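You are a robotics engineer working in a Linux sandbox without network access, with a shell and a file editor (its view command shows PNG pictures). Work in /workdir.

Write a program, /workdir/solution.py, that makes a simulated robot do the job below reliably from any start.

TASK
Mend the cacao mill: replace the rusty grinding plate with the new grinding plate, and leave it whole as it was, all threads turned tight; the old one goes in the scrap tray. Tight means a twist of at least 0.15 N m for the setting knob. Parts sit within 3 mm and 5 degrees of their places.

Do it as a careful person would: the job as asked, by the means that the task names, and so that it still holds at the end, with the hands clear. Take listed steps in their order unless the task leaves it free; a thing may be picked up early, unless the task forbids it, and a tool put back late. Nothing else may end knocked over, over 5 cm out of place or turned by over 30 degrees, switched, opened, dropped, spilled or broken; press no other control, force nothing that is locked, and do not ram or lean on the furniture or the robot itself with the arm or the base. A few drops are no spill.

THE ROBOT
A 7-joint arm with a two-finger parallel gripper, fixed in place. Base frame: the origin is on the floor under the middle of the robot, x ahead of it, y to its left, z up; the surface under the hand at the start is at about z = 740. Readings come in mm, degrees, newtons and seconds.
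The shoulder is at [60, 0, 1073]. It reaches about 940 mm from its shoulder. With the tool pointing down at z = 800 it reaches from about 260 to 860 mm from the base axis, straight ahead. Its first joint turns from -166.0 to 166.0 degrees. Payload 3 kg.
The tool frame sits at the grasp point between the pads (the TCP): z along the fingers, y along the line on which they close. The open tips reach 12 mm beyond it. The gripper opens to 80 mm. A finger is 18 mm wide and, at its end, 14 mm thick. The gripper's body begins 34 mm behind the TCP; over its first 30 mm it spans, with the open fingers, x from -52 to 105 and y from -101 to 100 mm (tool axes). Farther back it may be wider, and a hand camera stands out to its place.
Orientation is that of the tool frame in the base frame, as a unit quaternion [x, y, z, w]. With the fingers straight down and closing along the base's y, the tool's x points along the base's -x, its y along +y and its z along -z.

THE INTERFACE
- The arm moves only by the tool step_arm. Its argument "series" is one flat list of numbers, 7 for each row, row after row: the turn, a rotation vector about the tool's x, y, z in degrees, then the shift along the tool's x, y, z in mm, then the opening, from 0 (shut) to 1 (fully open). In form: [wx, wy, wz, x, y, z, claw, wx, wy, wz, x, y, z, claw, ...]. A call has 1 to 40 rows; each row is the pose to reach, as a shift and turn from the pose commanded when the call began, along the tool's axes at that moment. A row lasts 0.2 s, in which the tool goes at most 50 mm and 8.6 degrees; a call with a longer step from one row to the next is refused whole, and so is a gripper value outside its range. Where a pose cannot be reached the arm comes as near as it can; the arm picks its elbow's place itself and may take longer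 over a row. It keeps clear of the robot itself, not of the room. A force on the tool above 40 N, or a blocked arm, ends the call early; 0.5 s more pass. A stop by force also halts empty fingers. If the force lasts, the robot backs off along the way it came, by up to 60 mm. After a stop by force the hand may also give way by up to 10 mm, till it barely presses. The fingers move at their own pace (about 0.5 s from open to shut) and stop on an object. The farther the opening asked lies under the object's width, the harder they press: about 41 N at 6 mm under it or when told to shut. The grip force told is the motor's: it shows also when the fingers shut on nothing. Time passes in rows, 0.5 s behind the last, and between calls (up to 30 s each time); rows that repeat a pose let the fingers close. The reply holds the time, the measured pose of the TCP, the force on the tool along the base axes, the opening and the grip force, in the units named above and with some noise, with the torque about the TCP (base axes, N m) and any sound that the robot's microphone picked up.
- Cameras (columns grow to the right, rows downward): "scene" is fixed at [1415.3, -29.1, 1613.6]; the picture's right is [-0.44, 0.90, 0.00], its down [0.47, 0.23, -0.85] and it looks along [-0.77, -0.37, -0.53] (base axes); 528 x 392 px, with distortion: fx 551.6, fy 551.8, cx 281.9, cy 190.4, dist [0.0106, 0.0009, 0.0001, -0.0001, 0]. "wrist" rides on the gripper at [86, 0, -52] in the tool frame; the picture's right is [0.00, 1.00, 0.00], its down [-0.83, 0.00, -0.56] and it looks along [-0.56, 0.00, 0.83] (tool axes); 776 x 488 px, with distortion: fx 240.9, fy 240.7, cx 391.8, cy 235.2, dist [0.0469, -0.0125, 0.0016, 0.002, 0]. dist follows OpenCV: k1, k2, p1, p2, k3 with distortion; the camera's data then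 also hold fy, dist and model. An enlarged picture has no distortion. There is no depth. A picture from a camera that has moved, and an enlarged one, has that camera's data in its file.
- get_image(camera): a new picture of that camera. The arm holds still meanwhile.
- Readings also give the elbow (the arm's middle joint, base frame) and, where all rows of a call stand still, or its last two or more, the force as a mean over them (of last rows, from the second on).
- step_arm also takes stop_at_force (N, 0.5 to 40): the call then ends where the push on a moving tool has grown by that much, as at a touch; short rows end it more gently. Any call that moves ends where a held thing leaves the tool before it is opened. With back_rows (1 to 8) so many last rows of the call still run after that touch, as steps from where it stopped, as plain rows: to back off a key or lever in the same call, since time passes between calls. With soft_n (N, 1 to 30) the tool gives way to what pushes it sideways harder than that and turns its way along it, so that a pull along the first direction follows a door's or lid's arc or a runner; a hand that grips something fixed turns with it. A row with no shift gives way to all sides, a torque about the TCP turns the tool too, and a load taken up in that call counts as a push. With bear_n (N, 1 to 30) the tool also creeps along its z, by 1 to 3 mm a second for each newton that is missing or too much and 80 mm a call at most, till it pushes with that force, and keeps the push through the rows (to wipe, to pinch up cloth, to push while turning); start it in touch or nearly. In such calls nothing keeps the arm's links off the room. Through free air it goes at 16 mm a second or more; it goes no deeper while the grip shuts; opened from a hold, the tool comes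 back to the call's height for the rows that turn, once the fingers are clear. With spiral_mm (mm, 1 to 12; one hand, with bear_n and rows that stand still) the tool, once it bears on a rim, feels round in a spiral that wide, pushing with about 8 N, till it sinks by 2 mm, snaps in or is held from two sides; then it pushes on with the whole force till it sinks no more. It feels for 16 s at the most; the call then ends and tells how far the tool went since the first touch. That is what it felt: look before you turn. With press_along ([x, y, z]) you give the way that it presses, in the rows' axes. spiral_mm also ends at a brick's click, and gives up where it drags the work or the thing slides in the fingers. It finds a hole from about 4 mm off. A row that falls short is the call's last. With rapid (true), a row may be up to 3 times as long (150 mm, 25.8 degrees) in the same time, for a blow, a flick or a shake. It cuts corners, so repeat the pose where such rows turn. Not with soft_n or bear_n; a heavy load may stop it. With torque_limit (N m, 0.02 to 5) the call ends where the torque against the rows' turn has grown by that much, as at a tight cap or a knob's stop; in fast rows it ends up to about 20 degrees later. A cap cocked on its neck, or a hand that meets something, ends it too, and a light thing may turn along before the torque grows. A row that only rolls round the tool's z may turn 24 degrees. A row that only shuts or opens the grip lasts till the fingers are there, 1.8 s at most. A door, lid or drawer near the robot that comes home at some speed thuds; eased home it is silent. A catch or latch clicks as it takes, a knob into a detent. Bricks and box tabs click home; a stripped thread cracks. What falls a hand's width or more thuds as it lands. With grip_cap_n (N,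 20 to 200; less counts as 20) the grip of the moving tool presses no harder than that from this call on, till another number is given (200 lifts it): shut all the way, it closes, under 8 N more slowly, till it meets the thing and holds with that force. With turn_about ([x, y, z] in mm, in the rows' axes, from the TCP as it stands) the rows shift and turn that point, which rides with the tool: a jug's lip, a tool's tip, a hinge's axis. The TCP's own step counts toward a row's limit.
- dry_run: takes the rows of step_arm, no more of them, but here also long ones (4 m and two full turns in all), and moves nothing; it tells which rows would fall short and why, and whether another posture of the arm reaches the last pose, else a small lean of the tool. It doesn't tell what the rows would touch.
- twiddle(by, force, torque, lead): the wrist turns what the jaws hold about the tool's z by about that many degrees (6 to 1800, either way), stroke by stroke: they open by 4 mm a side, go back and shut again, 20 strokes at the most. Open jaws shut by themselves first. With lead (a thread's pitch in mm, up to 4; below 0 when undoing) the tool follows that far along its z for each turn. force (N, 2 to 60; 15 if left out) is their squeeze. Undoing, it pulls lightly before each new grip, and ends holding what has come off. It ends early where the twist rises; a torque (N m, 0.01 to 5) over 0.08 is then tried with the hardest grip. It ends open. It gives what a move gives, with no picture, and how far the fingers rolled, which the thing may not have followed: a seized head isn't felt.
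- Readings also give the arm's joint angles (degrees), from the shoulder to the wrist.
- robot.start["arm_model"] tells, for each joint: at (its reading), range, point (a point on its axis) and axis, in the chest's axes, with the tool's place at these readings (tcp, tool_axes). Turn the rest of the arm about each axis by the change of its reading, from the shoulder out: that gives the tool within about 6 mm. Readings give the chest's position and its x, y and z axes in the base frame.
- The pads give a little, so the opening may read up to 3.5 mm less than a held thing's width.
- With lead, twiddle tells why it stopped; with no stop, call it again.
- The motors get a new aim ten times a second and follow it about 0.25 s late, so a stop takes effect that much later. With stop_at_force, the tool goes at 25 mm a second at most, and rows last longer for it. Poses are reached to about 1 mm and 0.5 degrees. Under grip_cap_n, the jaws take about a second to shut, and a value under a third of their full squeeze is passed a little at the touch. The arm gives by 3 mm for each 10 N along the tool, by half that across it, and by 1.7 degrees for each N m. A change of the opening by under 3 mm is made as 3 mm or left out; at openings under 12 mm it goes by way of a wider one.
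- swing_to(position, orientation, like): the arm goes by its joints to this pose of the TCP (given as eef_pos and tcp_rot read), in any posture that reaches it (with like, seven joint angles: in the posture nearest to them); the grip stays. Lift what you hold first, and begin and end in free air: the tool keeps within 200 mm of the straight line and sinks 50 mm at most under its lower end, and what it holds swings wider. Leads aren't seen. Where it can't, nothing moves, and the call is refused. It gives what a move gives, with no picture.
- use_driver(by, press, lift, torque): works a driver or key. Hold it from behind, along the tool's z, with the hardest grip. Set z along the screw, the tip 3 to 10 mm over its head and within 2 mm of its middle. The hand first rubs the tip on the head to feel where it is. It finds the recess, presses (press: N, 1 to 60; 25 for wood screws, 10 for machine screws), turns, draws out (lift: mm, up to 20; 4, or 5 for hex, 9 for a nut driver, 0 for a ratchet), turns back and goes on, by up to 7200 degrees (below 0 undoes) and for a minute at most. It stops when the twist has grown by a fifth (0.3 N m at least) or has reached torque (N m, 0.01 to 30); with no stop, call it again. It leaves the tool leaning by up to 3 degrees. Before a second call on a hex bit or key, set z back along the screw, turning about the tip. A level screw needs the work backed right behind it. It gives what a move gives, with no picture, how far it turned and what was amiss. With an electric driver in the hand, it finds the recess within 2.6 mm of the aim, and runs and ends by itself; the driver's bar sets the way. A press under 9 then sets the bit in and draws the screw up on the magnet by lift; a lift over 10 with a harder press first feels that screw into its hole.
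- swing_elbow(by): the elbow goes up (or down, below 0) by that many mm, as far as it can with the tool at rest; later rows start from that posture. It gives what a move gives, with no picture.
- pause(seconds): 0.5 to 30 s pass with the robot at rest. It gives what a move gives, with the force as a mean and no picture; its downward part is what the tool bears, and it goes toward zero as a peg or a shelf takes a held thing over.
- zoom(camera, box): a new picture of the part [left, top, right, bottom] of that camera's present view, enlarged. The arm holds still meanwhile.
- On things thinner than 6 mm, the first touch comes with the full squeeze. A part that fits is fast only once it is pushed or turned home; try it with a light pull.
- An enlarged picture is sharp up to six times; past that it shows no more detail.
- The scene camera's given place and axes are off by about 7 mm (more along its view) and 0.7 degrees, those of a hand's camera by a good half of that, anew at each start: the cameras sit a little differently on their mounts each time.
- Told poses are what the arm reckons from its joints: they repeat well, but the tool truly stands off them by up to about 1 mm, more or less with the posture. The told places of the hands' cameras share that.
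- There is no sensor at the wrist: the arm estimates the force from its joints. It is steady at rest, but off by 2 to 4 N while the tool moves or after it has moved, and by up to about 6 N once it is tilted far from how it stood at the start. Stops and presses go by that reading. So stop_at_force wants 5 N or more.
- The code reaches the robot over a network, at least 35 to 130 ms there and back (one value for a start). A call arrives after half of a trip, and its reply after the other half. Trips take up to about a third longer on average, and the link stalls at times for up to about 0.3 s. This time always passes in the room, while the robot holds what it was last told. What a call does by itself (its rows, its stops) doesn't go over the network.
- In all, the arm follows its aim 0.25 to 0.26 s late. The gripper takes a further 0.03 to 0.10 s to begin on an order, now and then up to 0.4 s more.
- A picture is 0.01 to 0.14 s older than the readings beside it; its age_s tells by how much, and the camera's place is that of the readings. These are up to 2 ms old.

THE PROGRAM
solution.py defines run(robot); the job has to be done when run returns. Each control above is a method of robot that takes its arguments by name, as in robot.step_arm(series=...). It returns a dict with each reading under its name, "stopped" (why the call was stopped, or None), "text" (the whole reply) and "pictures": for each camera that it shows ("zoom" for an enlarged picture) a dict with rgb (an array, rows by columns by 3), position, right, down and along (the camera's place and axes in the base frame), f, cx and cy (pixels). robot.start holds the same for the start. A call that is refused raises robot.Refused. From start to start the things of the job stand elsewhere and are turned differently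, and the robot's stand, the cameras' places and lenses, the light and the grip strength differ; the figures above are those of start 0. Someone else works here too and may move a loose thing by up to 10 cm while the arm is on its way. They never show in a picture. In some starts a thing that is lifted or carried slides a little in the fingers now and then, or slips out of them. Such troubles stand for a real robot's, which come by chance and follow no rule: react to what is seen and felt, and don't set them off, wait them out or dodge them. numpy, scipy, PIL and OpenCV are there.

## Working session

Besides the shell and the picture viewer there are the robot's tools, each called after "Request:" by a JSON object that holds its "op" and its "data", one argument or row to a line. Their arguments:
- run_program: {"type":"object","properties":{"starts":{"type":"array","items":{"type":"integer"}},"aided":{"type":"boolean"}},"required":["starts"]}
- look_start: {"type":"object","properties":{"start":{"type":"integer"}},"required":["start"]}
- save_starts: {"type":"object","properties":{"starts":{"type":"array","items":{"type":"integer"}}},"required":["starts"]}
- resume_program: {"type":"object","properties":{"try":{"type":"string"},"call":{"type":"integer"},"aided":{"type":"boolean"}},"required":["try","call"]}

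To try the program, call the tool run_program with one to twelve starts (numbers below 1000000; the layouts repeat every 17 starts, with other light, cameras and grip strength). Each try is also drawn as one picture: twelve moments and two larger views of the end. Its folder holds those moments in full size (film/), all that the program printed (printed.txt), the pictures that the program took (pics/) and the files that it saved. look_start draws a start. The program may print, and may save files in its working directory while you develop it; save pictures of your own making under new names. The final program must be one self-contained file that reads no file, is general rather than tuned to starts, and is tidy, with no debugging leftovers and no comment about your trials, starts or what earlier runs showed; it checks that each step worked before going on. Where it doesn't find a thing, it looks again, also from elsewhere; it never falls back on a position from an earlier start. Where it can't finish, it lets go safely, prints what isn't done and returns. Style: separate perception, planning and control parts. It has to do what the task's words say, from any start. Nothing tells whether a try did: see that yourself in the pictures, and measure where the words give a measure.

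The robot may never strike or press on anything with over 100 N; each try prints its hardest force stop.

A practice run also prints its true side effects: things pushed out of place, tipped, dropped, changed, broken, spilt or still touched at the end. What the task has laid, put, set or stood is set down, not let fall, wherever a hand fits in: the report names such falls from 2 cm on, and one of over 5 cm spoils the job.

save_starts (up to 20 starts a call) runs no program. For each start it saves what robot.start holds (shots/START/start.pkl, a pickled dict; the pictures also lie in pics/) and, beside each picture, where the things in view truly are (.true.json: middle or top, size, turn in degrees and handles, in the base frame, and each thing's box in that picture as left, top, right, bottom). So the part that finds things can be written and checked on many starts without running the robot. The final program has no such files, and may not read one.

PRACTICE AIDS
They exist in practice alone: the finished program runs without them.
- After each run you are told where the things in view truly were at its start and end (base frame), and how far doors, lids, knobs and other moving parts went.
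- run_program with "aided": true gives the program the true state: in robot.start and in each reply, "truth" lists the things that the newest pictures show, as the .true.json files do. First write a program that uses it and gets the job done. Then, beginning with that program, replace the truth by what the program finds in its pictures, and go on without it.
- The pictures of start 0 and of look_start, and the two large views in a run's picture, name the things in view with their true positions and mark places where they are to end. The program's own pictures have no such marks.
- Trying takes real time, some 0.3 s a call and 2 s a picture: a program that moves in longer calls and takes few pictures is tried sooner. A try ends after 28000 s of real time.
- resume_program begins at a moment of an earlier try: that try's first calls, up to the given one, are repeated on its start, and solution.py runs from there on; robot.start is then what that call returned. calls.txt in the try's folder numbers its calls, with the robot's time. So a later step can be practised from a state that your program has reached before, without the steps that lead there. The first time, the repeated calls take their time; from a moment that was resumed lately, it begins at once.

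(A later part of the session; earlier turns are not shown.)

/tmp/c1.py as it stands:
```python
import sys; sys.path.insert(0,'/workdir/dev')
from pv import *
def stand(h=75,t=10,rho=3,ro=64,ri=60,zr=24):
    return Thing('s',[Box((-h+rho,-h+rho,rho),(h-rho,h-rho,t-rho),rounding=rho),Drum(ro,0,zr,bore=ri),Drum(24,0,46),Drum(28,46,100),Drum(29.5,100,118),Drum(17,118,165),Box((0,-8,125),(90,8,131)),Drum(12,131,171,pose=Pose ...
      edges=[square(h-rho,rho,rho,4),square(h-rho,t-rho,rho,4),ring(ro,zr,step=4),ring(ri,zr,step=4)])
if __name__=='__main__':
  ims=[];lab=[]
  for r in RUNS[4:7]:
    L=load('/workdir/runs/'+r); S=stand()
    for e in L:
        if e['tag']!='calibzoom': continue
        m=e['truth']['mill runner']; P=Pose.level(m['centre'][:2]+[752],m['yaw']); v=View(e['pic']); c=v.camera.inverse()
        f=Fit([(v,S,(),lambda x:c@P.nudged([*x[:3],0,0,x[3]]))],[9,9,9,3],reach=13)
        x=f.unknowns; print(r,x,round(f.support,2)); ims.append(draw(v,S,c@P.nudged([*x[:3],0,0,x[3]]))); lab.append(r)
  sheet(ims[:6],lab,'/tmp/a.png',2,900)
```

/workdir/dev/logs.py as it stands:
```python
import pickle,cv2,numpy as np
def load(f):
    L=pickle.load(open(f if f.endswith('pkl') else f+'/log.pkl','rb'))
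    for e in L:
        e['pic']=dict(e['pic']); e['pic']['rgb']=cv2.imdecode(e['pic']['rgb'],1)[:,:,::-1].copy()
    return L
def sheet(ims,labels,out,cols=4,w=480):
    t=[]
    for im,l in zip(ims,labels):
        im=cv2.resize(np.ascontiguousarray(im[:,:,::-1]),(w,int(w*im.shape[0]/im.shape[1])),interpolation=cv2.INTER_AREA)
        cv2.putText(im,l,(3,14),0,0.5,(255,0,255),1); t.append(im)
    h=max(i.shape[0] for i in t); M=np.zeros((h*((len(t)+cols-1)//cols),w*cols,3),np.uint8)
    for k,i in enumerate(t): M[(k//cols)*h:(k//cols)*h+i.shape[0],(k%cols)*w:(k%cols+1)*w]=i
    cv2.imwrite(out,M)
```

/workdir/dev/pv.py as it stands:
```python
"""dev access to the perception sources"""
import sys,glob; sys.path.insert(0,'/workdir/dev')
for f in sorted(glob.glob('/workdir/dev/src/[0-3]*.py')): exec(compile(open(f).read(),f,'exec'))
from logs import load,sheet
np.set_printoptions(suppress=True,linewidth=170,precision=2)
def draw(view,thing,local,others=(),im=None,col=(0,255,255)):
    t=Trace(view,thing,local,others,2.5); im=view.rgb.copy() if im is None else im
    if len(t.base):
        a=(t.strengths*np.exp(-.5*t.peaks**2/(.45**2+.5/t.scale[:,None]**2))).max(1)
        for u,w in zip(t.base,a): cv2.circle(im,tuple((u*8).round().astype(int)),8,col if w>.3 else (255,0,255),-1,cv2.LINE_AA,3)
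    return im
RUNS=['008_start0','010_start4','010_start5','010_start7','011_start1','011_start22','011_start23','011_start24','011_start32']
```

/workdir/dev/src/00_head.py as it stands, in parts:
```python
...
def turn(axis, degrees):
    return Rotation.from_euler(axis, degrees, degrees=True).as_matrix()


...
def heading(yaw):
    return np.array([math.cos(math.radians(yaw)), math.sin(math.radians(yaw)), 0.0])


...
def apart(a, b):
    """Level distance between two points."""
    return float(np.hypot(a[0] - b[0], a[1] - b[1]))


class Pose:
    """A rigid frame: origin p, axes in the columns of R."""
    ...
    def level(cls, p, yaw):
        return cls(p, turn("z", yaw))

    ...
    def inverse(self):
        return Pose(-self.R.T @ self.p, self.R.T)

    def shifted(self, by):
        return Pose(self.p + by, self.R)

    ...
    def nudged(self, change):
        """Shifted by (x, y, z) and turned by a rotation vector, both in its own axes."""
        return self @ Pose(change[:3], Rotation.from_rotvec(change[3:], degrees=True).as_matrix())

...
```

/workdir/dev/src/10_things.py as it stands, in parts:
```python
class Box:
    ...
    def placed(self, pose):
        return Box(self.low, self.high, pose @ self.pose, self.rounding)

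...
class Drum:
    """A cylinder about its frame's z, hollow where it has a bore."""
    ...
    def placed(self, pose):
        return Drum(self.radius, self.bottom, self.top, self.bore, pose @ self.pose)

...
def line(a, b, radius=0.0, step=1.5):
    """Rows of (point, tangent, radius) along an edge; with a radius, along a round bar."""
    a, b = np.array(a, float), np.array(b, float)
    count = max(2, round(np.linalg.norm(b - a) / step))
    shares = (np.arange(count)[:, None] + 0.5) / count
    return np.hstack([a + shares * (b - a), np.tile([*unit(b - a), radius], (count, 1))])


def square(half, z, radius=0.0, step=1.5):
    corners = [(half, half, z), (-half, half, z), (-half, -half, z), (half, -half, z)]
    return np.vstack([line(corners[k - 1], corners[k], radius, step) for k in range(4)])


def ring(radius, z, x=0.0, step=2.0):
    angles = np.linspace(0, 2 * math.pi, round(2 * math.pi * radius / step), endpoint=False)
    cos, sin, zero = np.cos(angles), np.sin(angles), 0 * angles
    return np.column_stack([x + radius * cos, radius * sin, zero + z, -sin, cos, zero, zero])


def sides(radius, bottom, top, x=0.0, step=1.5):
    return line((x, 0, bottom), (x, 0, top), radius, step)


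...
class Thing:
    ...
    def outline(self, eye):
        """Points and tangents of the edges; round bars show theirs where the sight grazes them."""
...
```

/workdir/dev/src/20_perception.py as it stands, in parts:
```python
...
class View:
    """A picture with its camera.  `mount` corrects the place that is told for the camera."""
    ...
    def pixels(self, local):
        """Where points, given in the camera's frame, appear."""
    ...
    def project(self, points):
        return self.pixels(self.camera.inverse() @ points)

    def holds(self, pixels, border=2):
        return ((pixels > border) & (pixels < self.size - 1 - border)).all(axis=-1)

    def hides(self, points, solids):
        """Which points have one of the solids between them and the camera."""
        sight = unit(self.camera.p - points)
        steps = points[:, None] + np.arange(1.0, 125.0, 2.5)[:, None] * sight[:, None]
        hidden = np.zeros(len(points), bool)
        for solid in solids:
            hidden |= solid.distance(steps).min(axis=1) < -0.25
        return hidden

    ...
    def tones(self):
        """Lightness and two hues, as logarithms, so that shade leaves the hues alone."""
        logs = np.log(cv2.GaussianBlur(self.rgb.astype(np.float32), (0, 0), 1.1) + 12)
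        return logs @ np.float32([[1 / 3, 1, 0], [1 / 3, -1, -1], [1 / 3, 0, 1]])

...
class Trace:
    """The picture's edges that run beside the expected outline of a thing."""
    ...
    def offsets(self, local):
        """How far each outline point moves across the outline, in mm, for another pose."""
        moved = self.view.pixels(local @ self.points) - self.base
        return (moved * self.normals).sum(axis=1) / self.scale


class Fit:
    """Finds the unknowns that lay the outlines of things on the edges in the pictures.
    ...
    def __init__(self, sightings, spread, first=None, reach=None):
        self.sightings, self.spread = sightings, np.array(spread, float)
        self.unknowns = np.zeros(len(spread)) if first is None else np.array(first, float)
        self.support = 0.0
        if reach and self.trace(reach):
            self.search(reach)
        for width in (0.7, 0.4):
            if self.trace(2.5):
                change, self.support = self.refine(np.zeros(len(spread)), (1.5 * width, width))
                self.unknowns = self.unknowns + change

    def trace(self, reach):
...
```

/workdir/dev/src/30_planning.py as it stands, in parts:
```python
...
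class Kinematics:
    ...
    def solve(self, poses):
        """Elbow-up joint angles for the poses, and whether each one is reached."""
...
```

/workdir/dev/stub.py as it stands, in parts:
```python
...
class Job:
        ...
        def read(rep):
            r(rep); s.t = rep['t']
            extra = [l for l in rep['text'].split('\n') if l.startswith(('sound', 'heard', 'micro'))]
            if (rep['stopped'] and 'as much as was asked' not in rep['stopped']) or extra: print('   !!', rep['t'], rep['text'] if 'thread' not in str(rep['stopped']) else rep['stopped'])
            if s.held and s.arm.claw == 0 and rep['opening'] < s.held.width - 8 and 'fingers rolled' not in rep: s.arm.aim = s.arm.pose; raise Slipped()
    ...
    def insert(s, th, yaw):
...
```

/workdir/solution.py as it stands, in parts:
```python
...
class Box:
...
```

View /tmp/a.png

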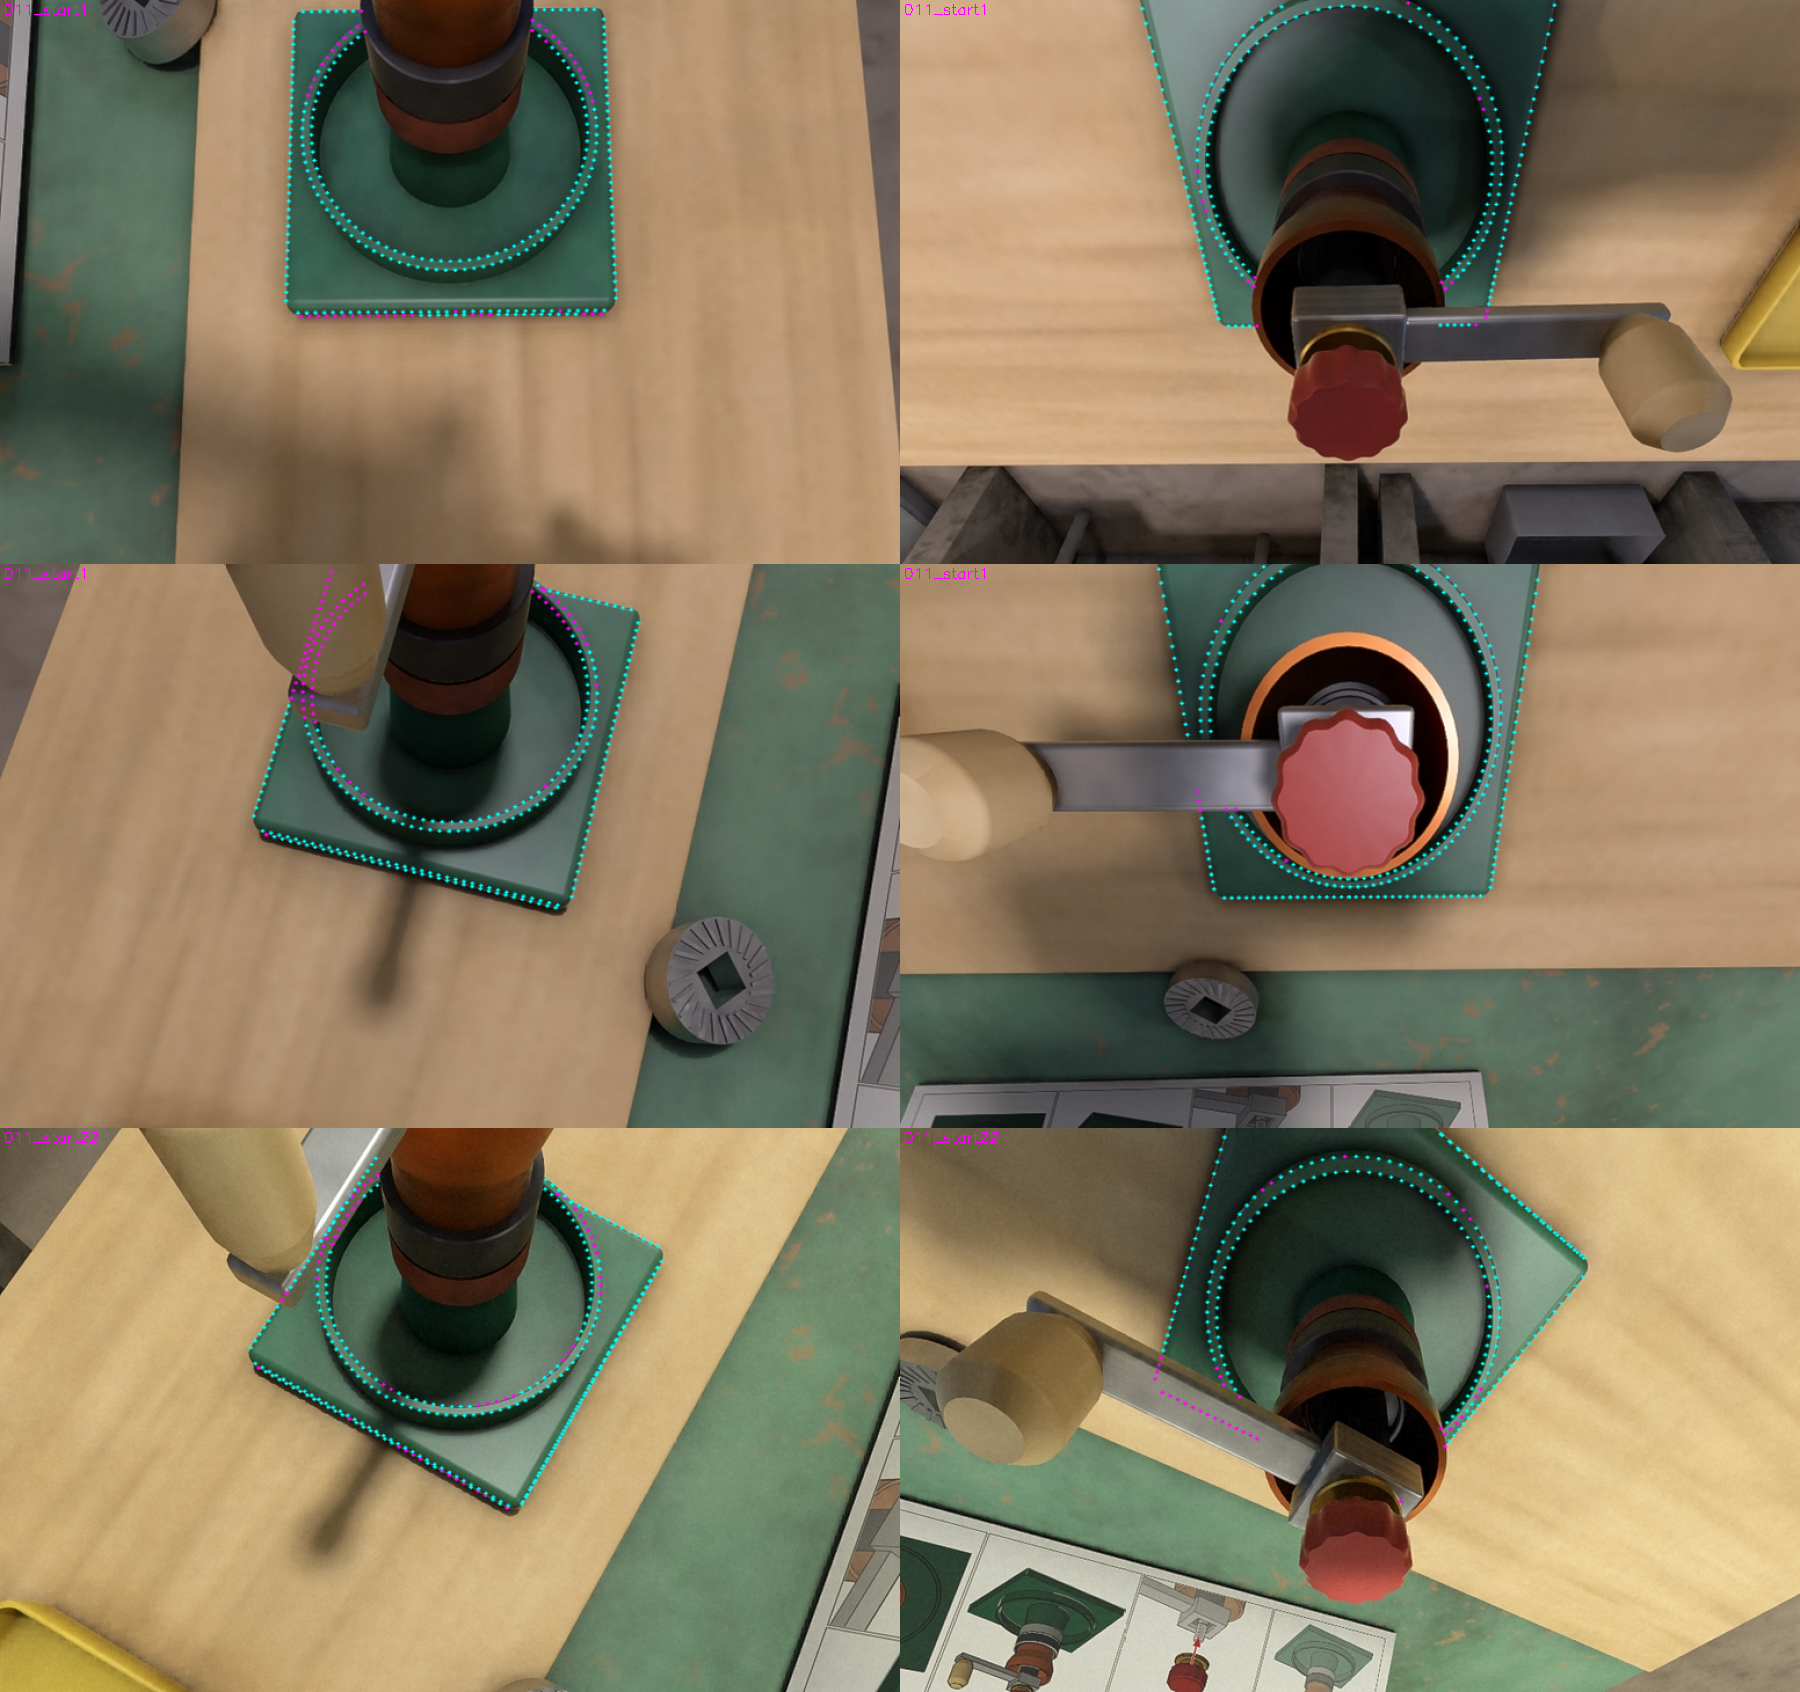

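```bash
cd /workdir; python - <<'E'
p='/workdir/dev/src/20_perception.py'; s=open(p).read()
s=s.replace("np.arange(1.0, 125.0, 2.5)[:, None]","np.linspace(0, 14.5, 60)[:, None] ** 2").replace("< -0.25","< -0.05")
s=s.replace("""        for width in (0.7, 0.4):
            if self.trace(2.5):""","""        for width in (0.9, 0.4):
            if self.trace(4 * width + 1):""")
open(p,'w').write(s)
E
cat > /tmp/c2.py <<'E'
import sys; sys.path.insert(0,'/workdir/dev'); sys.path.insert(0,'/tmp')
from pv import *
from c1 import stand
import pickle
def calib(V,P,S,zs=1.0):
    A=[];b=[]
    for v in V:
        c=v.camera.inverse()
        f=Fit([(v,S,(),lambda x:c@P.nudged([*x[:3],0,0,x[3]]))],[11,11,11,3],reach=15)
        A.append(np.c_[-v.camera.R,P.R[:,:2]]); b.append(P.R@f.unknowns[:3])
    x=np.linalg.lstsq(np.vstack(A),np.concatenate(b),rcond=None)[0]
    return joint(V,P,S,[*x[:3],0,0,0,*x[3:],0,0],zs)
def joint(V,P,S,first,zs=1.0):
    def pl(v): return lambda x: v.camera.nudged(x[:6]).inverse()@P.nudged([*x[6:9],0,0,x[9]])
    return Fit([(v,S,(),pl(v)) for v in V],[5,5,5,.6,.6,.6,10,10,zs,3],first=first)
if __name__=='__main__':
  D=[]
  for r in RUNS:
    L=load('/workdir/runs/'+r); S=stand()
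    V=[View(e['pic']) for e in L if e['tag']=='calibzoom']; m=L[1]['truth']['mill runner']; P=Pose.level(m['centre'][:2]+[752],m['yaw'])
    if not V: continue
    f=calib(V,P,S); print(r,f.unknowns,round(f.support,2)); g=joint(V,P,S,f.unknowns,20); print('      free z',g.unknowns); D.append((V,P,f.unknowns))
  base=dict(h=75,t=10,rho=3,ro=64,ri=60,zr=24)
  for k,vals in dict(h=(74.5,75,75.5),t=(8,9,10,11,12),rho=(1,2,3,4),ro=(63.5,64,64.5,65),ri=(59.5,60,60.5),zr=(22,23,24,25)).items():
    sc=[np.mean([joint(V,P,stand(**{**base,k:v}),x).support for V,P,x in D[::2]]) for v in vals]; print(k,vals,np.round(sc,3).tolist()); base[k]=vals[int(np.argmax(sc))]
E
time python /tmp/c2.py
```

```text
008_start0 [-2.61  0.14 -1.47  0.12 -0.53 -0.01  0.07  1.04  1.38 -0.14] 0.62
      free z [-2.68  0.19 -1.61  0.11 -0.55  0.05  0.12  1.07  1.58 -0.19]
010_start4 [-0.72 -1.57 -0.08 -0.01 -0.2   0.29  0.68  0.82  0.24  0.05] 0.62
      free z [-0.71 -1.5  -0.25 -0.02 -0.2   0.27  0.7   0.81  0.45  0.07]
010_start5 [-0.55  2.16 -5.26 -0.36  0.06  0.34  0.4   0.59  0.87 -0.1 ] 0.62
      free z [-0.42  2.11 -5.47 -0.38  0.04  0.33  0.43  0.62  1.03 -0.11]
010_start7 [-1.11  2.41  1.83 -0.12  0.16  0.31  0.86  0.56  0.58 -0.02] 0.7
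      free z [-0.95  2.78  1.47 -0.1   0.12  0.31  0.86  0.53  1.1  -0.05]
011_start1 [ 2.09  0.44  3.67 -0.16 -0.22  0.09 -0.59  0.65  0.29  0.13] 0.65
      free z [ 2.12  0.44  3.66 -0.16 -0.23  0.09 -0.59  0.65  0.3   0.12]
011_start22 [-1.81 -1.79 -4.67 -0.07  0.11  0.11  1.74  0.75  0.72 -0.07] 0.66
      free z [-1.76 -1.84 -4.7  -0.08  0.09  0.12  1.76  0.75  0.75 -0.08]
011_start23 [-4.67  2.32 -8.63 -0.46  0.52 -0.61  0.62  0.11  0.45 -0.18] 0.66
      free z [-4.64  2.4  -8.66 -0.45  0.52 -0.61  0.61  0.12  0.52 -0.18]
011_start24 [ 0.54  1.59 -0.16 -0.5   0.08 -0.39 -0.41  0.54  0.98  0.42] 0.64
      free z [ 0.48  1.59 -0.22 -0.5   0.08 -0.38 -0.41  0.53  1.04  0.41]
011_start32 [  0.23  -0.21 -10.27  -0.44  -0.41   0.21   0.55  -0.29   1.42  -0.11] 0.64
      free z [  0.28  -0.13 -10.42  -0.44  -0.45   0.28   0.61  -0.32   1.6   -0.17]
h (74.5, 75, 75.5) [0.7, 0.639, 0.555]
t (8, 9, 10, 11, 12) [0.678, 0.706, 0.7, 0.66, 0.612]
rho (1, 2, 3, 4) [0.676, 0.702, 0.706, 0.687]
ro (63.5, 64, 64.5, 65) [0.728, 0.706, 0.67, 0.624]
ri (59.5, 60, 60.5) [0.675, 0.728, 0.701]
zr (22, 23, 24, 25) [0.665, 0.713, 0.728, 0.702]
real	0m29.308s
user	0m28.228s
sys	0m0.764s
```

```bash
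cd /workdir; python - <<'E'
p='/workdir/dev/src/20_perception.py'; s=open(p).read()
s=s.replace("logs = np.log(cv2.GaussianBlur(self.rgb.astype(np.float32), (0, 0), 1.1) + 12)","logs = cv2.GaussianBlur(np.log(self.rgb.astype(np.float32) + 15), (0, 0), 1.1)")
open(p,'w').write(s)
E
cat > /tmp/c3.py <<'E'
import sys; sys.path.insert(0,'/workdir/dev'); sys.path.insert(0,'/tmp')
from pv import *
from c2 import *
base=dict(h=74.6,t=9.5,rho=2.5,ro=63.6,ri=60,zr=24); D={}
for r in RUNS:
    L=load('/workdir/runs/'+r); S=stand(**base)
    V=[View(e['pic']) for e in L if e['tag']=='calibzoom']; m=L[1]['truth']['mill runner']; P=Pose.level(m['centre'][:2]+[752],m['yaw'])
    D[r]=(V,P,calib(V,P,S).unknowns)
for k,vals in dict(h=(74.2,74.4,74.6,74.8,75),t=(8.5,9,9.5,10),rho=(1.5,2,2.5,3),ro=(63,63.3,63.6,64),ri=(59.8,60,60.2,60.4),zr=(23,23.5,24,24.5)).items():
    sc=[np.mean([joint(V,P,stand(**{**base,k:v}),x).support for V,P,x in list(D.values())[1::2]]) for v in vals]; print(k,vals,np.round(sc,3).tolist()); base[k]=vals[int(np.argmax(sc))]
C={}
for r,(V,P,x) in D.items():
    f=joint(V,P,stand(**base),x); print(r,f.unknowns,round(f.support,2)); C[r]=f.unknowns
pickle.dump(C,open('/workdir/dev/cal.pkl','wb'))
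E
time python /tmp/c3.py
```

```text
h (74.2, 74.4, 74.6, 74.8, 75) [0.732, 0.726, 0.708, 0.679, 0.643]
t (8.5, 9, 9.5, 10) [0.723, 0.732, 0.732, 0.724]
rho (1.5, 2, 2.5, 3) [0.716, 0.726, 0.732, 0.733]
ro (63, 63.3, 63.6, 64) [0.732, 0.737, 0.733, 0.715]
ri (59.8, 60, 60.2, 60.4) [0.732, 0.737, 0.728, 0.703]
zr (23, 23.5, 24, 24.5) [0.721, 0.734, 0.737, 0.732]
008_start0 [-3.66 -0.93  2.    0.24 -0.31 -0.01 -0.03  0.72  0.74 -0.  ] 0.72
010_start4 [-0.6  -2.54  2.02 -0.04 -0.26  0.37  0.61  1.1   1.02 -0.06] 0.71
010_start5 [-0.66  0.91 -2.55 -0.29  0.23  0.07  0.22  0.47  0.61  0.19] 0.72
010_start7 [-0.46  3.51  5.    0.33  0.1   0.16  0.61  0.7   1.06  0.06] 0.79
011_start1 [ 1.29 -1.3   4.84 -0.29 -0.19  0.35 -0.59  0.64  1.06 -0.11] 0.76
011_start22 [-2.04 -3.79 -2.6  -0.2   0.22  0.    1.69  0.66  0.97  0.1 ] 0.73
011_start23 [-3.95  1.34 -7.03 -0.48  0.34 -0.54  0.73  0.23  1.56 -0.22] 0.77
011_start24 [-0.52  0.29  2.18 -0.48  0.18 -0.14 -0.47  0.43  1.33  0.24] 0.72
011_start32 [ 0.03 -1.34 -6.79 -0.34 -0.35  0.2   0.43 -0.46  1.09 -0.06] 0.73
real	0m27.091s
user	0m25.741s
sys	0m0.629s
```

```bash
cd /workdir; cat > dev/shp.py <<'E'
from pv import *
import pickle
P0=dict(h=74.6,t=9.5,rho=2.5,ro=63.5,ri=60,zr=24,sr=4,st=155.3,sr2=3.2,
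 kr=14,kz0=9,kz1=23,wr=12.5,wz=2,
 ch=15,cz=16,crho=1,hole=9.3,ay=8,az0=0,az1=6,hx=80,hr=11,hz=43,
 dr=28,dz=16,hro=29.3,hri=27,hpz=56,shr=12,shz=63,sq=8,sqz=75,bore=5,
 pr=28,pz=15,pb=0,ph=10,phz=15,opz=15.5,ophz=15)
def shapes(p):
    g=type('g',(),p); e=.1
    S=Thing('stand',[Box((-g.h+g.rho,-g.h+g.rho,g.rho),(g.h-g.rho,g.h-g.rho,g.t-g.rho),rounding=g.rho),Drum(g.ro,0,g.zr,bore=g.ri),Drum(24,0,46),Drum(g.sr-.2,0,g.st)],
      edges=[square(g.h-g.rho,g.rho,g.rho,4),square(g.h-g.rho,g.t-g.rho,g.rho,4),ring(g.ro,g.zr,step=4),ring(g.ri,g.zr,step=4),sides(g.sr,66,140,step=3),ring(g.sr2,156,step=1)])
    K=Thing('knob',[Drum(g.kr-.2,g.kz0,g.kz1),Drum(g.wr,0,g.wz),Drum(8,0,10)],edges=[ring(g.kr,g.kz0,step=1.2),ring(g.kr,g.kz1,step=1.2),sides(g.kr,g.kz0,g.kz1,step=1),ring(g.wr,0,step=1.2),ring(g.wr,g.wz,step=1.2)])
    c=g.ch-g.crho
    C=Thing('crank',[Box((-c,-c,g.crho),(c,c,g.cz-g.crho),rounding=g.crho),Box((15,-g.ay,g.az0),(87,g.ay,g.az1)),Drum(g.hr-.1,8,g.hz+2,pose=Pose((g.hx,0,0)))],
      edges=[square(c,g.crho,g.crho),square(c,g.cz-g.crho,g.crho),square(g.hole,g.cz)]+[line((x,y,1),(x,y,15),g.crho) for x in(-c,c) for y in(-c,c)]+[line((16,y,z),(84,y,z),step=2.5) for y in(-g.ay,g.ay) for z in(g.az0,g.az1)]+[sides(g.hr,16,38,g.hx)])
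    R=Thing('runner',[Drum(g.dr,0,g.dz),Drum(21,16,42),Drum(26,36,48,bore=20),Drum(g.hro-.3,47,g.hpz,bore=g.hri),Drum(g.shr,0,g.shz),Box((-g.sq+1,-g.sq+1,60),(g.sq-1,g.sq-1,g.sqz-1),rounding=1)],
      edges=[ring(g.dr,0),ring(g.dr,g.dz),sides(g.dr,0,g.dz),ring(g.hro,g.hpz),ring(g.hri,g.hpz),ring(g.shr,g.shz),square(g.sq-1,g.sqz-1,1,1),ring(g.bore,g.sqz,step=1.2)]+[line((x,y,64),(x,y,74),1,1) for x in(-g.sq+1,g.sq-1) for y in(-g.sq+1,g.sq-1)])
    def plate(n,z,hz): return Thing(n,[Drum(g.pr,g.pb,min(z,hz))],edges=[ring(g.pr,g.pb),ring(g.pr,z),sides(g.pr,1,14),square(g.ph,hz,step=1)])
    return {'cacao mill stand':S,'setting knob':K,'mill crank':C,'mill runner':R,'grinding plate':plate('new',g.pz,g.phz),'rusty grinding plate':plate('old',g.opz,g.ophz)}
TC={'setting knob':(0,0,12),'mill crank':(39.5,0,23),'mill runner':(0,0,37.5),'rusty grinding plate':(0,0,8),'grinding plate':(0,0,8),'cacao mill stand':(0,0,78),'scrap tray':(0,0,10)}
def true(e,n,myaw):
    t=e['truth'][n]; R=turn('z',t['yaw'])
    if n=='mill crank': R=R@turn('y',t['tilt'])
    if n=='grinding plate' and t['tilt']>3: R=Rotation.from_rotvec(-t['tilt']*heading(myaw),degrees=True).as_matrix()@R
    return Pose(np.array(t['centre'])-R@TC[n],R)
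def fingers(e):
    T=Pose(e['p'],e['R']); o=e['opening']/2; out=[]
    for s in (1,-1):
        F=T@Pose(R=np.diag([1,s,1]))
        out+=[Box((-10,o-1,-12),(11,o+16,13),F),Box((-12,o+5,-22),(12,o+28,0),F),Box((-12,o+14,-40),(14,o+45,-15),F)]
    return out+[Box((-30,-101,-100),(22,101,-33),T)]
def view(e,cal): return View(e['pic'],Pose().nudged(cal[:6]),fingers(e))
E
cat > /tmp/c4.py <<'E'
import sys; sys.path.insert(0,'/workdir/dev')
from shp import *
C=pickle.load(open('/workdir/dev/cal.pkl','rb')); Sh=shapes(P0); r='011_start32'; L=load('runs/'+r); ims=[]; lab=[]
for tag,n,k in [('at setting knob','setting knob',1),('hover setting knob','setting knob',0),('at crank','mill crank',1),('left crank','mill crank',0),('at runner','mill runner',1),('hover runner','mill runner',1),('at new plate','grinding plate',0),('at rusty plate','rusty grinding plate',0),('at crank','setting knob',1)]:
    e=[e for e in L if e['tag']==tag][k]; v=view(e,C[r]); c=v.camera.inverse(); P=true(e,n,180)
    pl=lambda x:c@P.nudged([*x[:3],0,0,x[3]])
    f=Fit([(v,Sh[n],(),pl)],[4,4,4,2],reach=6); print(tag,f.unknowns,round(f.support,2)); ims.append(draw(v,Sh[n],pl(f.unknowns))); lab.append(tag)
sheet(ims,lab,'/tmp/a.png',3,660)
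E
python /tmp/c4.py
```

```text
at setting knob [ 1.12  0.04 -1.18  0.  ] 0.47
hover setting knob [ 2.28 -0.34  0.37 -0.  ] 0.58
at crank [ 0.27 -0.74 -1.41  0.15] 0.74
left crank [ 0.03 -0.72 -2.2   0.09] 0.64
at runner [ 0.05  0.22 -0.8  -0.21] 0.76
hover runner [ 0.01  0.37 -0.91 -0.14] 0.75
at new plate [ 0.71  0.07 -1.62  0.06] 0.75
at rusty plate [ 0.41 -0.17 -1.96  0.51] 0.71
at crank [-0.17 -0.37  0.54 -0.  ] 0.48
```

View /tmp/a.png

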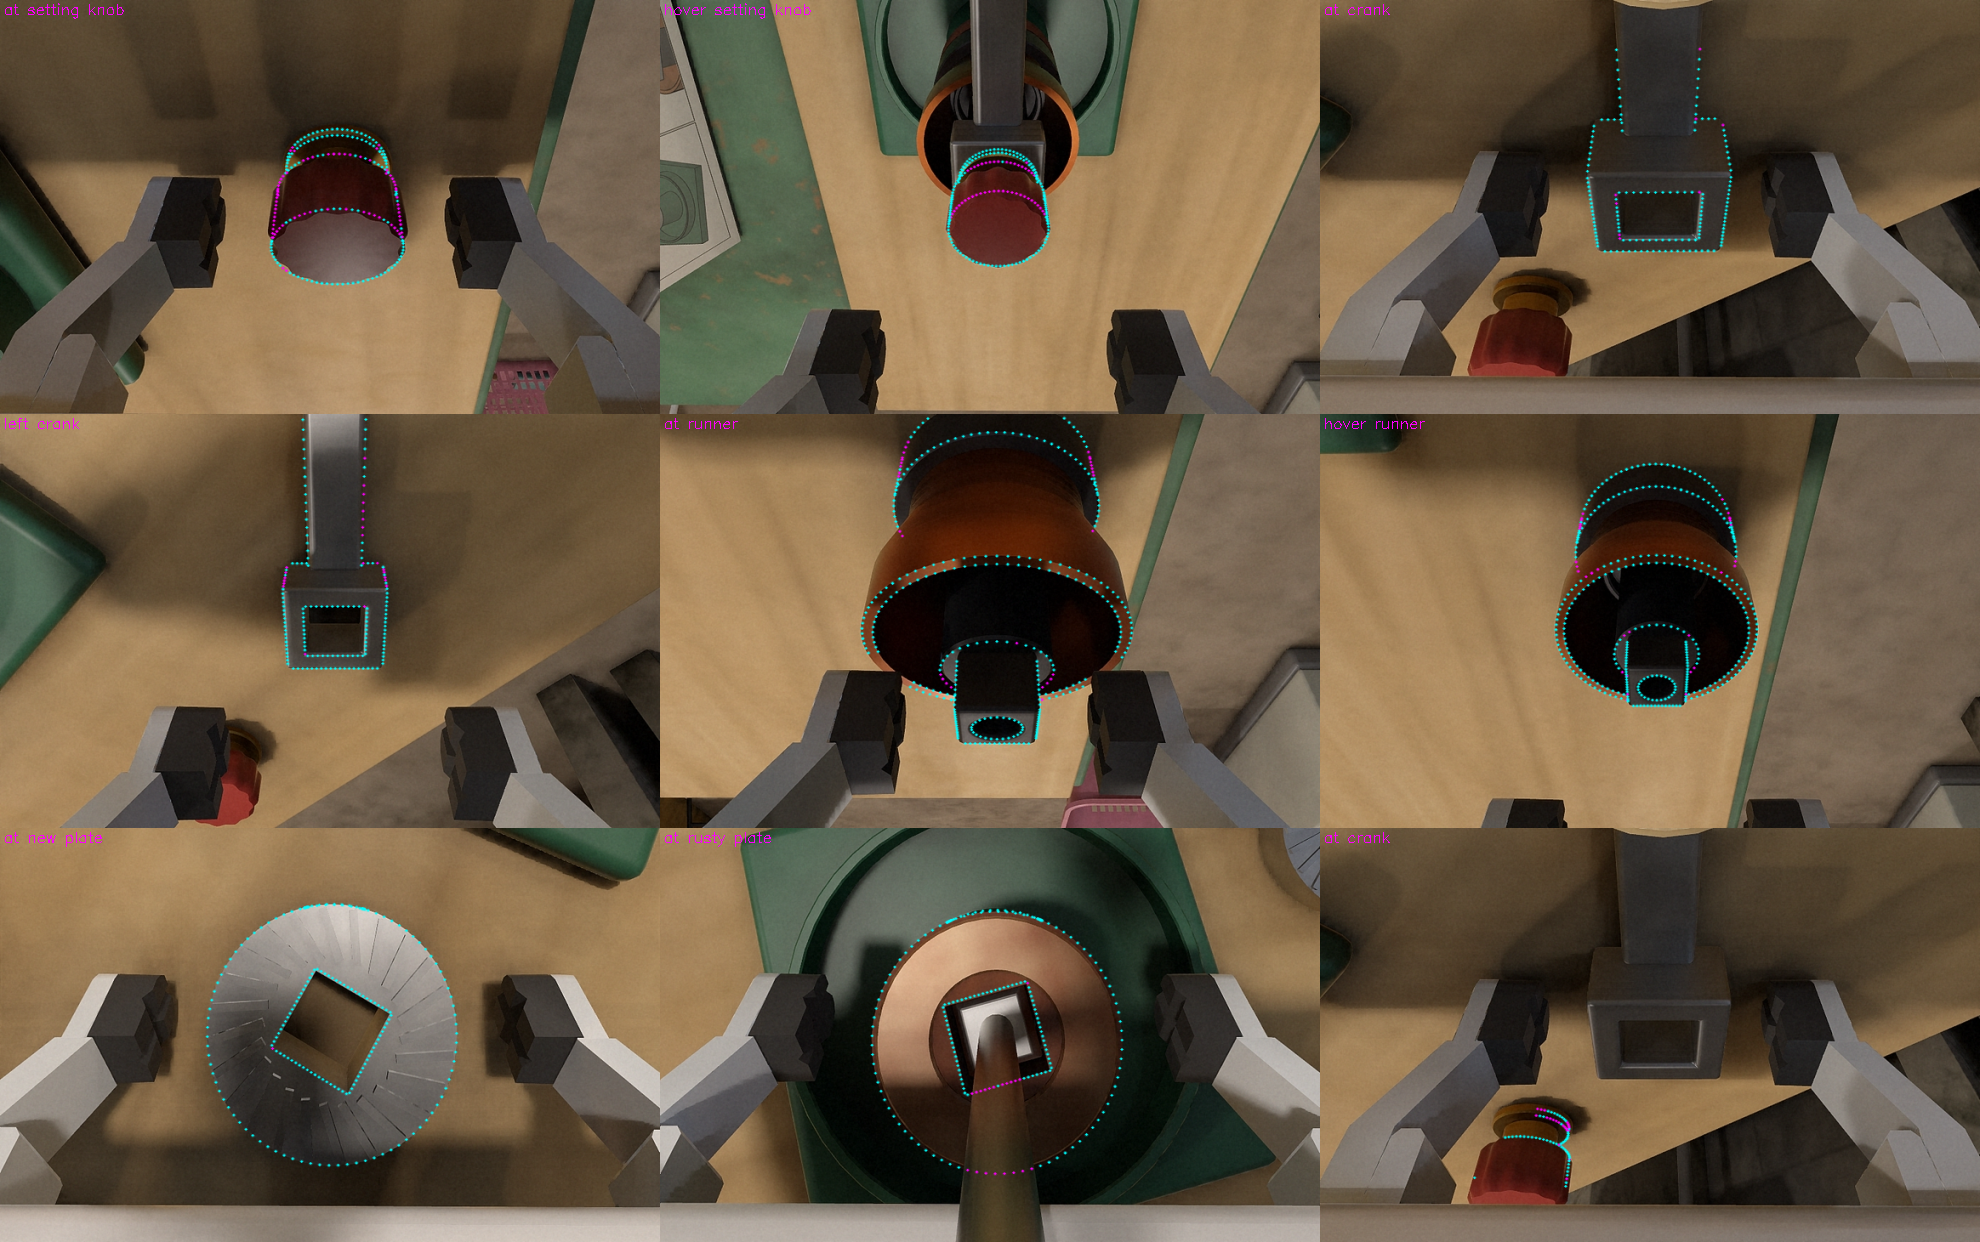

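```bash
cd /workdir; cat > dev/bundle.py <<'E'
import sys; sys.path.insert(0,'/workdir/dev')
from shp import *
C=pickle.load(open('/workdir/dev/cal.pkl','rb'))
SEAT={'setting knob':141,'mill crank':125,'mill runner':62,'rusty grinding plate':46,'grinding plate':46,'cacao mill stand':0}
val={};sig={}
def var(k,v,s):
    if k not in val: val[k]=np.array(v,float); sig[k]=(np.array(v,float),np.array(s,float))
    return k
keys=list(P0); var('shape',[P0[k] for k in keys],[.03 if k in('pb','st','az0') else 1.5 for k in keys])
obs=[]
for r in RUNS:
    L=load('/workdir/runs/'+r); m=L[1]['truth']['mill runner']; myaw=m['yaw']; var((r,'mount'),C[r][:6],[8]*3+[1]*3); var((r,'f'),[0],[1])
    for k,e in enumerate(L):
        w=e['tag'].split()[0]
        if w not in('calibzoom','hover','at','left','seated') or e['tag']=='hover wide' and k>12: continue
        if 'cacao mill stand' not in e['truth']: e['truth']['cacao mill stand']=dict(centre=m['centre'][:2]+[830],yaw=myaw,tilt=0)
        key=var((r,'view',tuple(np.round(e['p']/3))),[0]*6,[.4]*3+[.05]*3)
        st=true(e,'cacao mill stand',myaw); ks=var((r,'stand',tuple(st.p)),[0]*6,[1,1,.01,.001,.001,1])
        poses={n:true(e,n,myaw) for n in SEAT if n in e['truth']}; v=view(e,C[r])
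        for n,P in poses.items():
            if not v.holds(v.project(P@TC[n]),-200) or np.linalg.norm(P.p-v.camera.p)>330 or P.tilt>8: continue
            on=apart(P.p,st.p)<5; P.p[2]=752+(SEAT[n] if on else 0 if P.p[2]<754 else 4)
            if n=='cacao mill stand': ki=ks
            else: ki=var((r,n,tuple(np.round(P.p)),round(P.yaw)),[0]*6,[1,1,.01 if not(on and n=='mill crank') else .7,.001,.001 if n!='mill crank' else 1,1])
            obs.append(dict(r=r,v=v,told=View(e['pic']).camera,n=n,P=P,ki=ki,kv=key,poses=poses,tag=e['tag']))
print(len(obs),'sightings')
def local(o,val):
    cam=o['told'].shifted(val[o['kv']][:3]).nudged([0,0,0,*val[o['kv']][3:]]).nudged(val[(o['r'],'mount')]); l=cam.inverse()@o['P'].nudged(val[o['ki']])
    return l
FOC=len(sys.argv)>1
for it,width in enumerate((1.2,.8,.6,.45,.35,.3)):
    idx={};N=0
    for k in val: idx[k]=np.arange(N,N+len(val[k])); N+=len(val[k])
    H=np.zeros((N,N)); g=np.zeros(N); p=dict(zip(keys,val['shape'])); Sh=shapes(p); dS=[shapes({**p,k:p[k]+1e-3}) for k in keys]; sup={}
    for o in obs:
        v=o['v']; l=local(o,val); th=Sh[o['n']]; v.camera=o['P'].nudged(val[o['ki']])@l.inverse()
        f0=v.focal.copy(); v.focal=f0*(1+val[(o['r'],'f')][0]/100)
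        others=[s.placed(P) for n,P in o['poses'].items() if n!=o['n'] and np.linalg.norm(P.p-o['P'].p)<200 for s in Sh[n].solids]
        t=Trace(v,th,l,others,3)
        if len(t.base)<25: v.focal=f0; continue
        eye=l.inverse().p; allp=th.outline(eye)[0]; sel=np.argmin(((t.points[:,None]-allp)**2).sum(2),1)
        cols=[];I=[]
        for k in ((o['r'],'mount'),o['ki'],o['kv']):
            for j in range(6):
                val[k][j]+=.01; cols.append(t.offsets(local(o,val))/.01); val[k][j]-=.01; I.append(idx[k][j])
        if FOC: cols.append(((t.base-v.centre)*t.normals).sum(1)/t.scale/100); I.append(idx[(o['r'],'f')][0])
        for j,d in enumerate(dS):
            q=d[o['n']].outline(eye)[0]
            if len(q)==len(allp) and np.abs(q-allp).max()>0:
                cols.append(((v.pixels(l@q[sel])-t.base)*t.normals).sum(1)/t.scale/1e-3); I.append(idx['shape'][j])
        v.focal=f0
        J=np.array(cols).T; pix=1/t.scale[:,None]; a=t.strengths*np.exp(-.5*t.peaks**2/(width**2+.5*pix**2)); pull=(a**2*t.peaks).sum(1)/((a**2).sum(1)+1e-12)
        w=a.max(1)*.1/(width**2+pix[:,0]**2); H[np.ix_(I,I)]+=J.T*w@J; g[I]+=J.T*w@pull; sup.setdefault(o['n'],[]).append(a.max(1).mean())
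    for k in val: H[idx[k],idx[k]]+=1/sig[k][1]**2; g[idx[k]]-=(val[k]-sig[k][0])/sig[k][1]**2
    d=np.linalg.solve(H,g)
    for k in val: val[k]+=d[idx[k]]*1.3
    print(width,{n[-6:]:round(float(np.mean(s)),2) for n,s in sup.items()},flush=True)
print({k:round(float(x),2) for k,x in zip(keys,val['shape'])})
for r in RUNS: print(r,val[(r,'mount')],val[(r,'f')],[val[k][[0,1,5]] for k in val if k[:2]==(r,'stand')][0])
print('view rms',np.array([val[k] for k in val if k[1]=='view']).std(0))
if not FOC: pickle.dump(({r:val[(r,'mount')] for r in RUNS},dict(zip(keys,val['shape']))),open('/workdir/dev/cal2.pkl','wb'))
E
(OMP_NUM_THREADS=1 python dev/bundle.py > /tmp/b1.txt 2>&1 & OMP_NUM_THREADS=1 python dev/bundle.py f > /tmp/b2.txt 2>&1; wait); cat /tmp/b1.txt /tmp/b2.txt
```

```text
661 sightings
1.2 {' crank': 0.62, 'runner': 0.7, ' plate': 0.69, ' stand': 0.66, 'g knob': 0.66}
0.8 {' crank': 0.72, 'runner': 0.71, ' plate': 0.77, ' stand': 0.73, 'g knob': 0.64}
0.6 {' crank': 0.73, 'runner': 0.76, ' plate': 0.77, ' stand': 0.73, 'g knob': 0.59}
0.45 {' crank': 0.71, 'runner': 0.74, ' plate': 0.75, ' stand': 0.71, 'g knob': 0.56}
0.35 {' crank': 0.69, 'runner': 0.72, ' plate': 0.74, ' stand': 0.7, 'g knob': 0.55}
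0.3 {' crank': 0.68, 'runner': 0.71, ' plate': 0.73, ' stand': 0.69, 'g knob': 0.54}
{'h': 74.6, 't': 11.31, 'rho': 4.23, 'ro': 63.51, 'ri': 60.31, 'zr': 24.93, 'sr': 3.99, 'st': 155.3, 'sr2': 2.99, 'kr': 14.45, 'kz0': 11.04, 'kz1': 22.04, 'wr': 13.25, 'wz': 3.27, 'ch': 14.95, 'cz': 15.22, 'crho': 0.39, 'hole': 8.66, 'ay': 7.92, 'az0': 0.01, 'az1': 5.1, 'hx': 82.08, 'hr': 11.49, 'hz': 43.0, 'dr': 27.89, 'dz': 15.23, 'hro': 29.48, 'hri': 26.74, 'hpz': 55.84, 'shr': 12.05, 'shz': 61.33, 'sq': 8.0, 'sqz': 74.79, 'bore': 4.98, 'pr': 27.91, 'pz': 14.88, 'pb': 0.01, 'ph': 9.45, 'phz': 14.85, 'opz': 15.47, 'ophz': 15.27}
008_start0 [-3.79 -0.55  1.27  0.26 -0.26 -0.03] [0.] [-0.14  0.62  0.04]
010_start4 [-0.65 -2.75  1.17 -0.09 -0.22  0.37] [0.] [ 0.4   0.88 -0.  ]
010_start5 [-0.7   2.4  -3.25 -0.08  0.16  0.24] [0.] [0.27 0.46 0.  ]
010_start7 [-0.55  4.41  3.78  0.42  0.13  0.17] [0.] [0.56 0.46 0.05]
011_start1 [ 1.54 -0.4   4.2  -0.17 -0.2   0.23] [0.] [-0.59  0.53  0.02]
011_start22 [-2.32 -3.17 -3.52 -0.18  0.16  0.15] [0.] [ 1.41  0.58 -0.03]
011_start23 [-3.77  1.91 -7.14 -0.35  0.42 -0.8 ] [0.] [0.51 0.09 0.03]
011_start24 [-0.92  1.05  1.84 -0.36  0.15  0.06] [0.] [-0.37  0.37  0.07]
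011_start32 [-0.01 -0.64 -7.53 -0.26 -0.32  0.03] [0.] [ 0.35 -0.42  0.16]
view rms [0.12 0.12 0.13 0.01 0.01 0.  ]bash:  2598 Killed                     OMP_NUM_THREADS=1 python dev/bundle.py f > /tmp/b2.txt 2>&1
```

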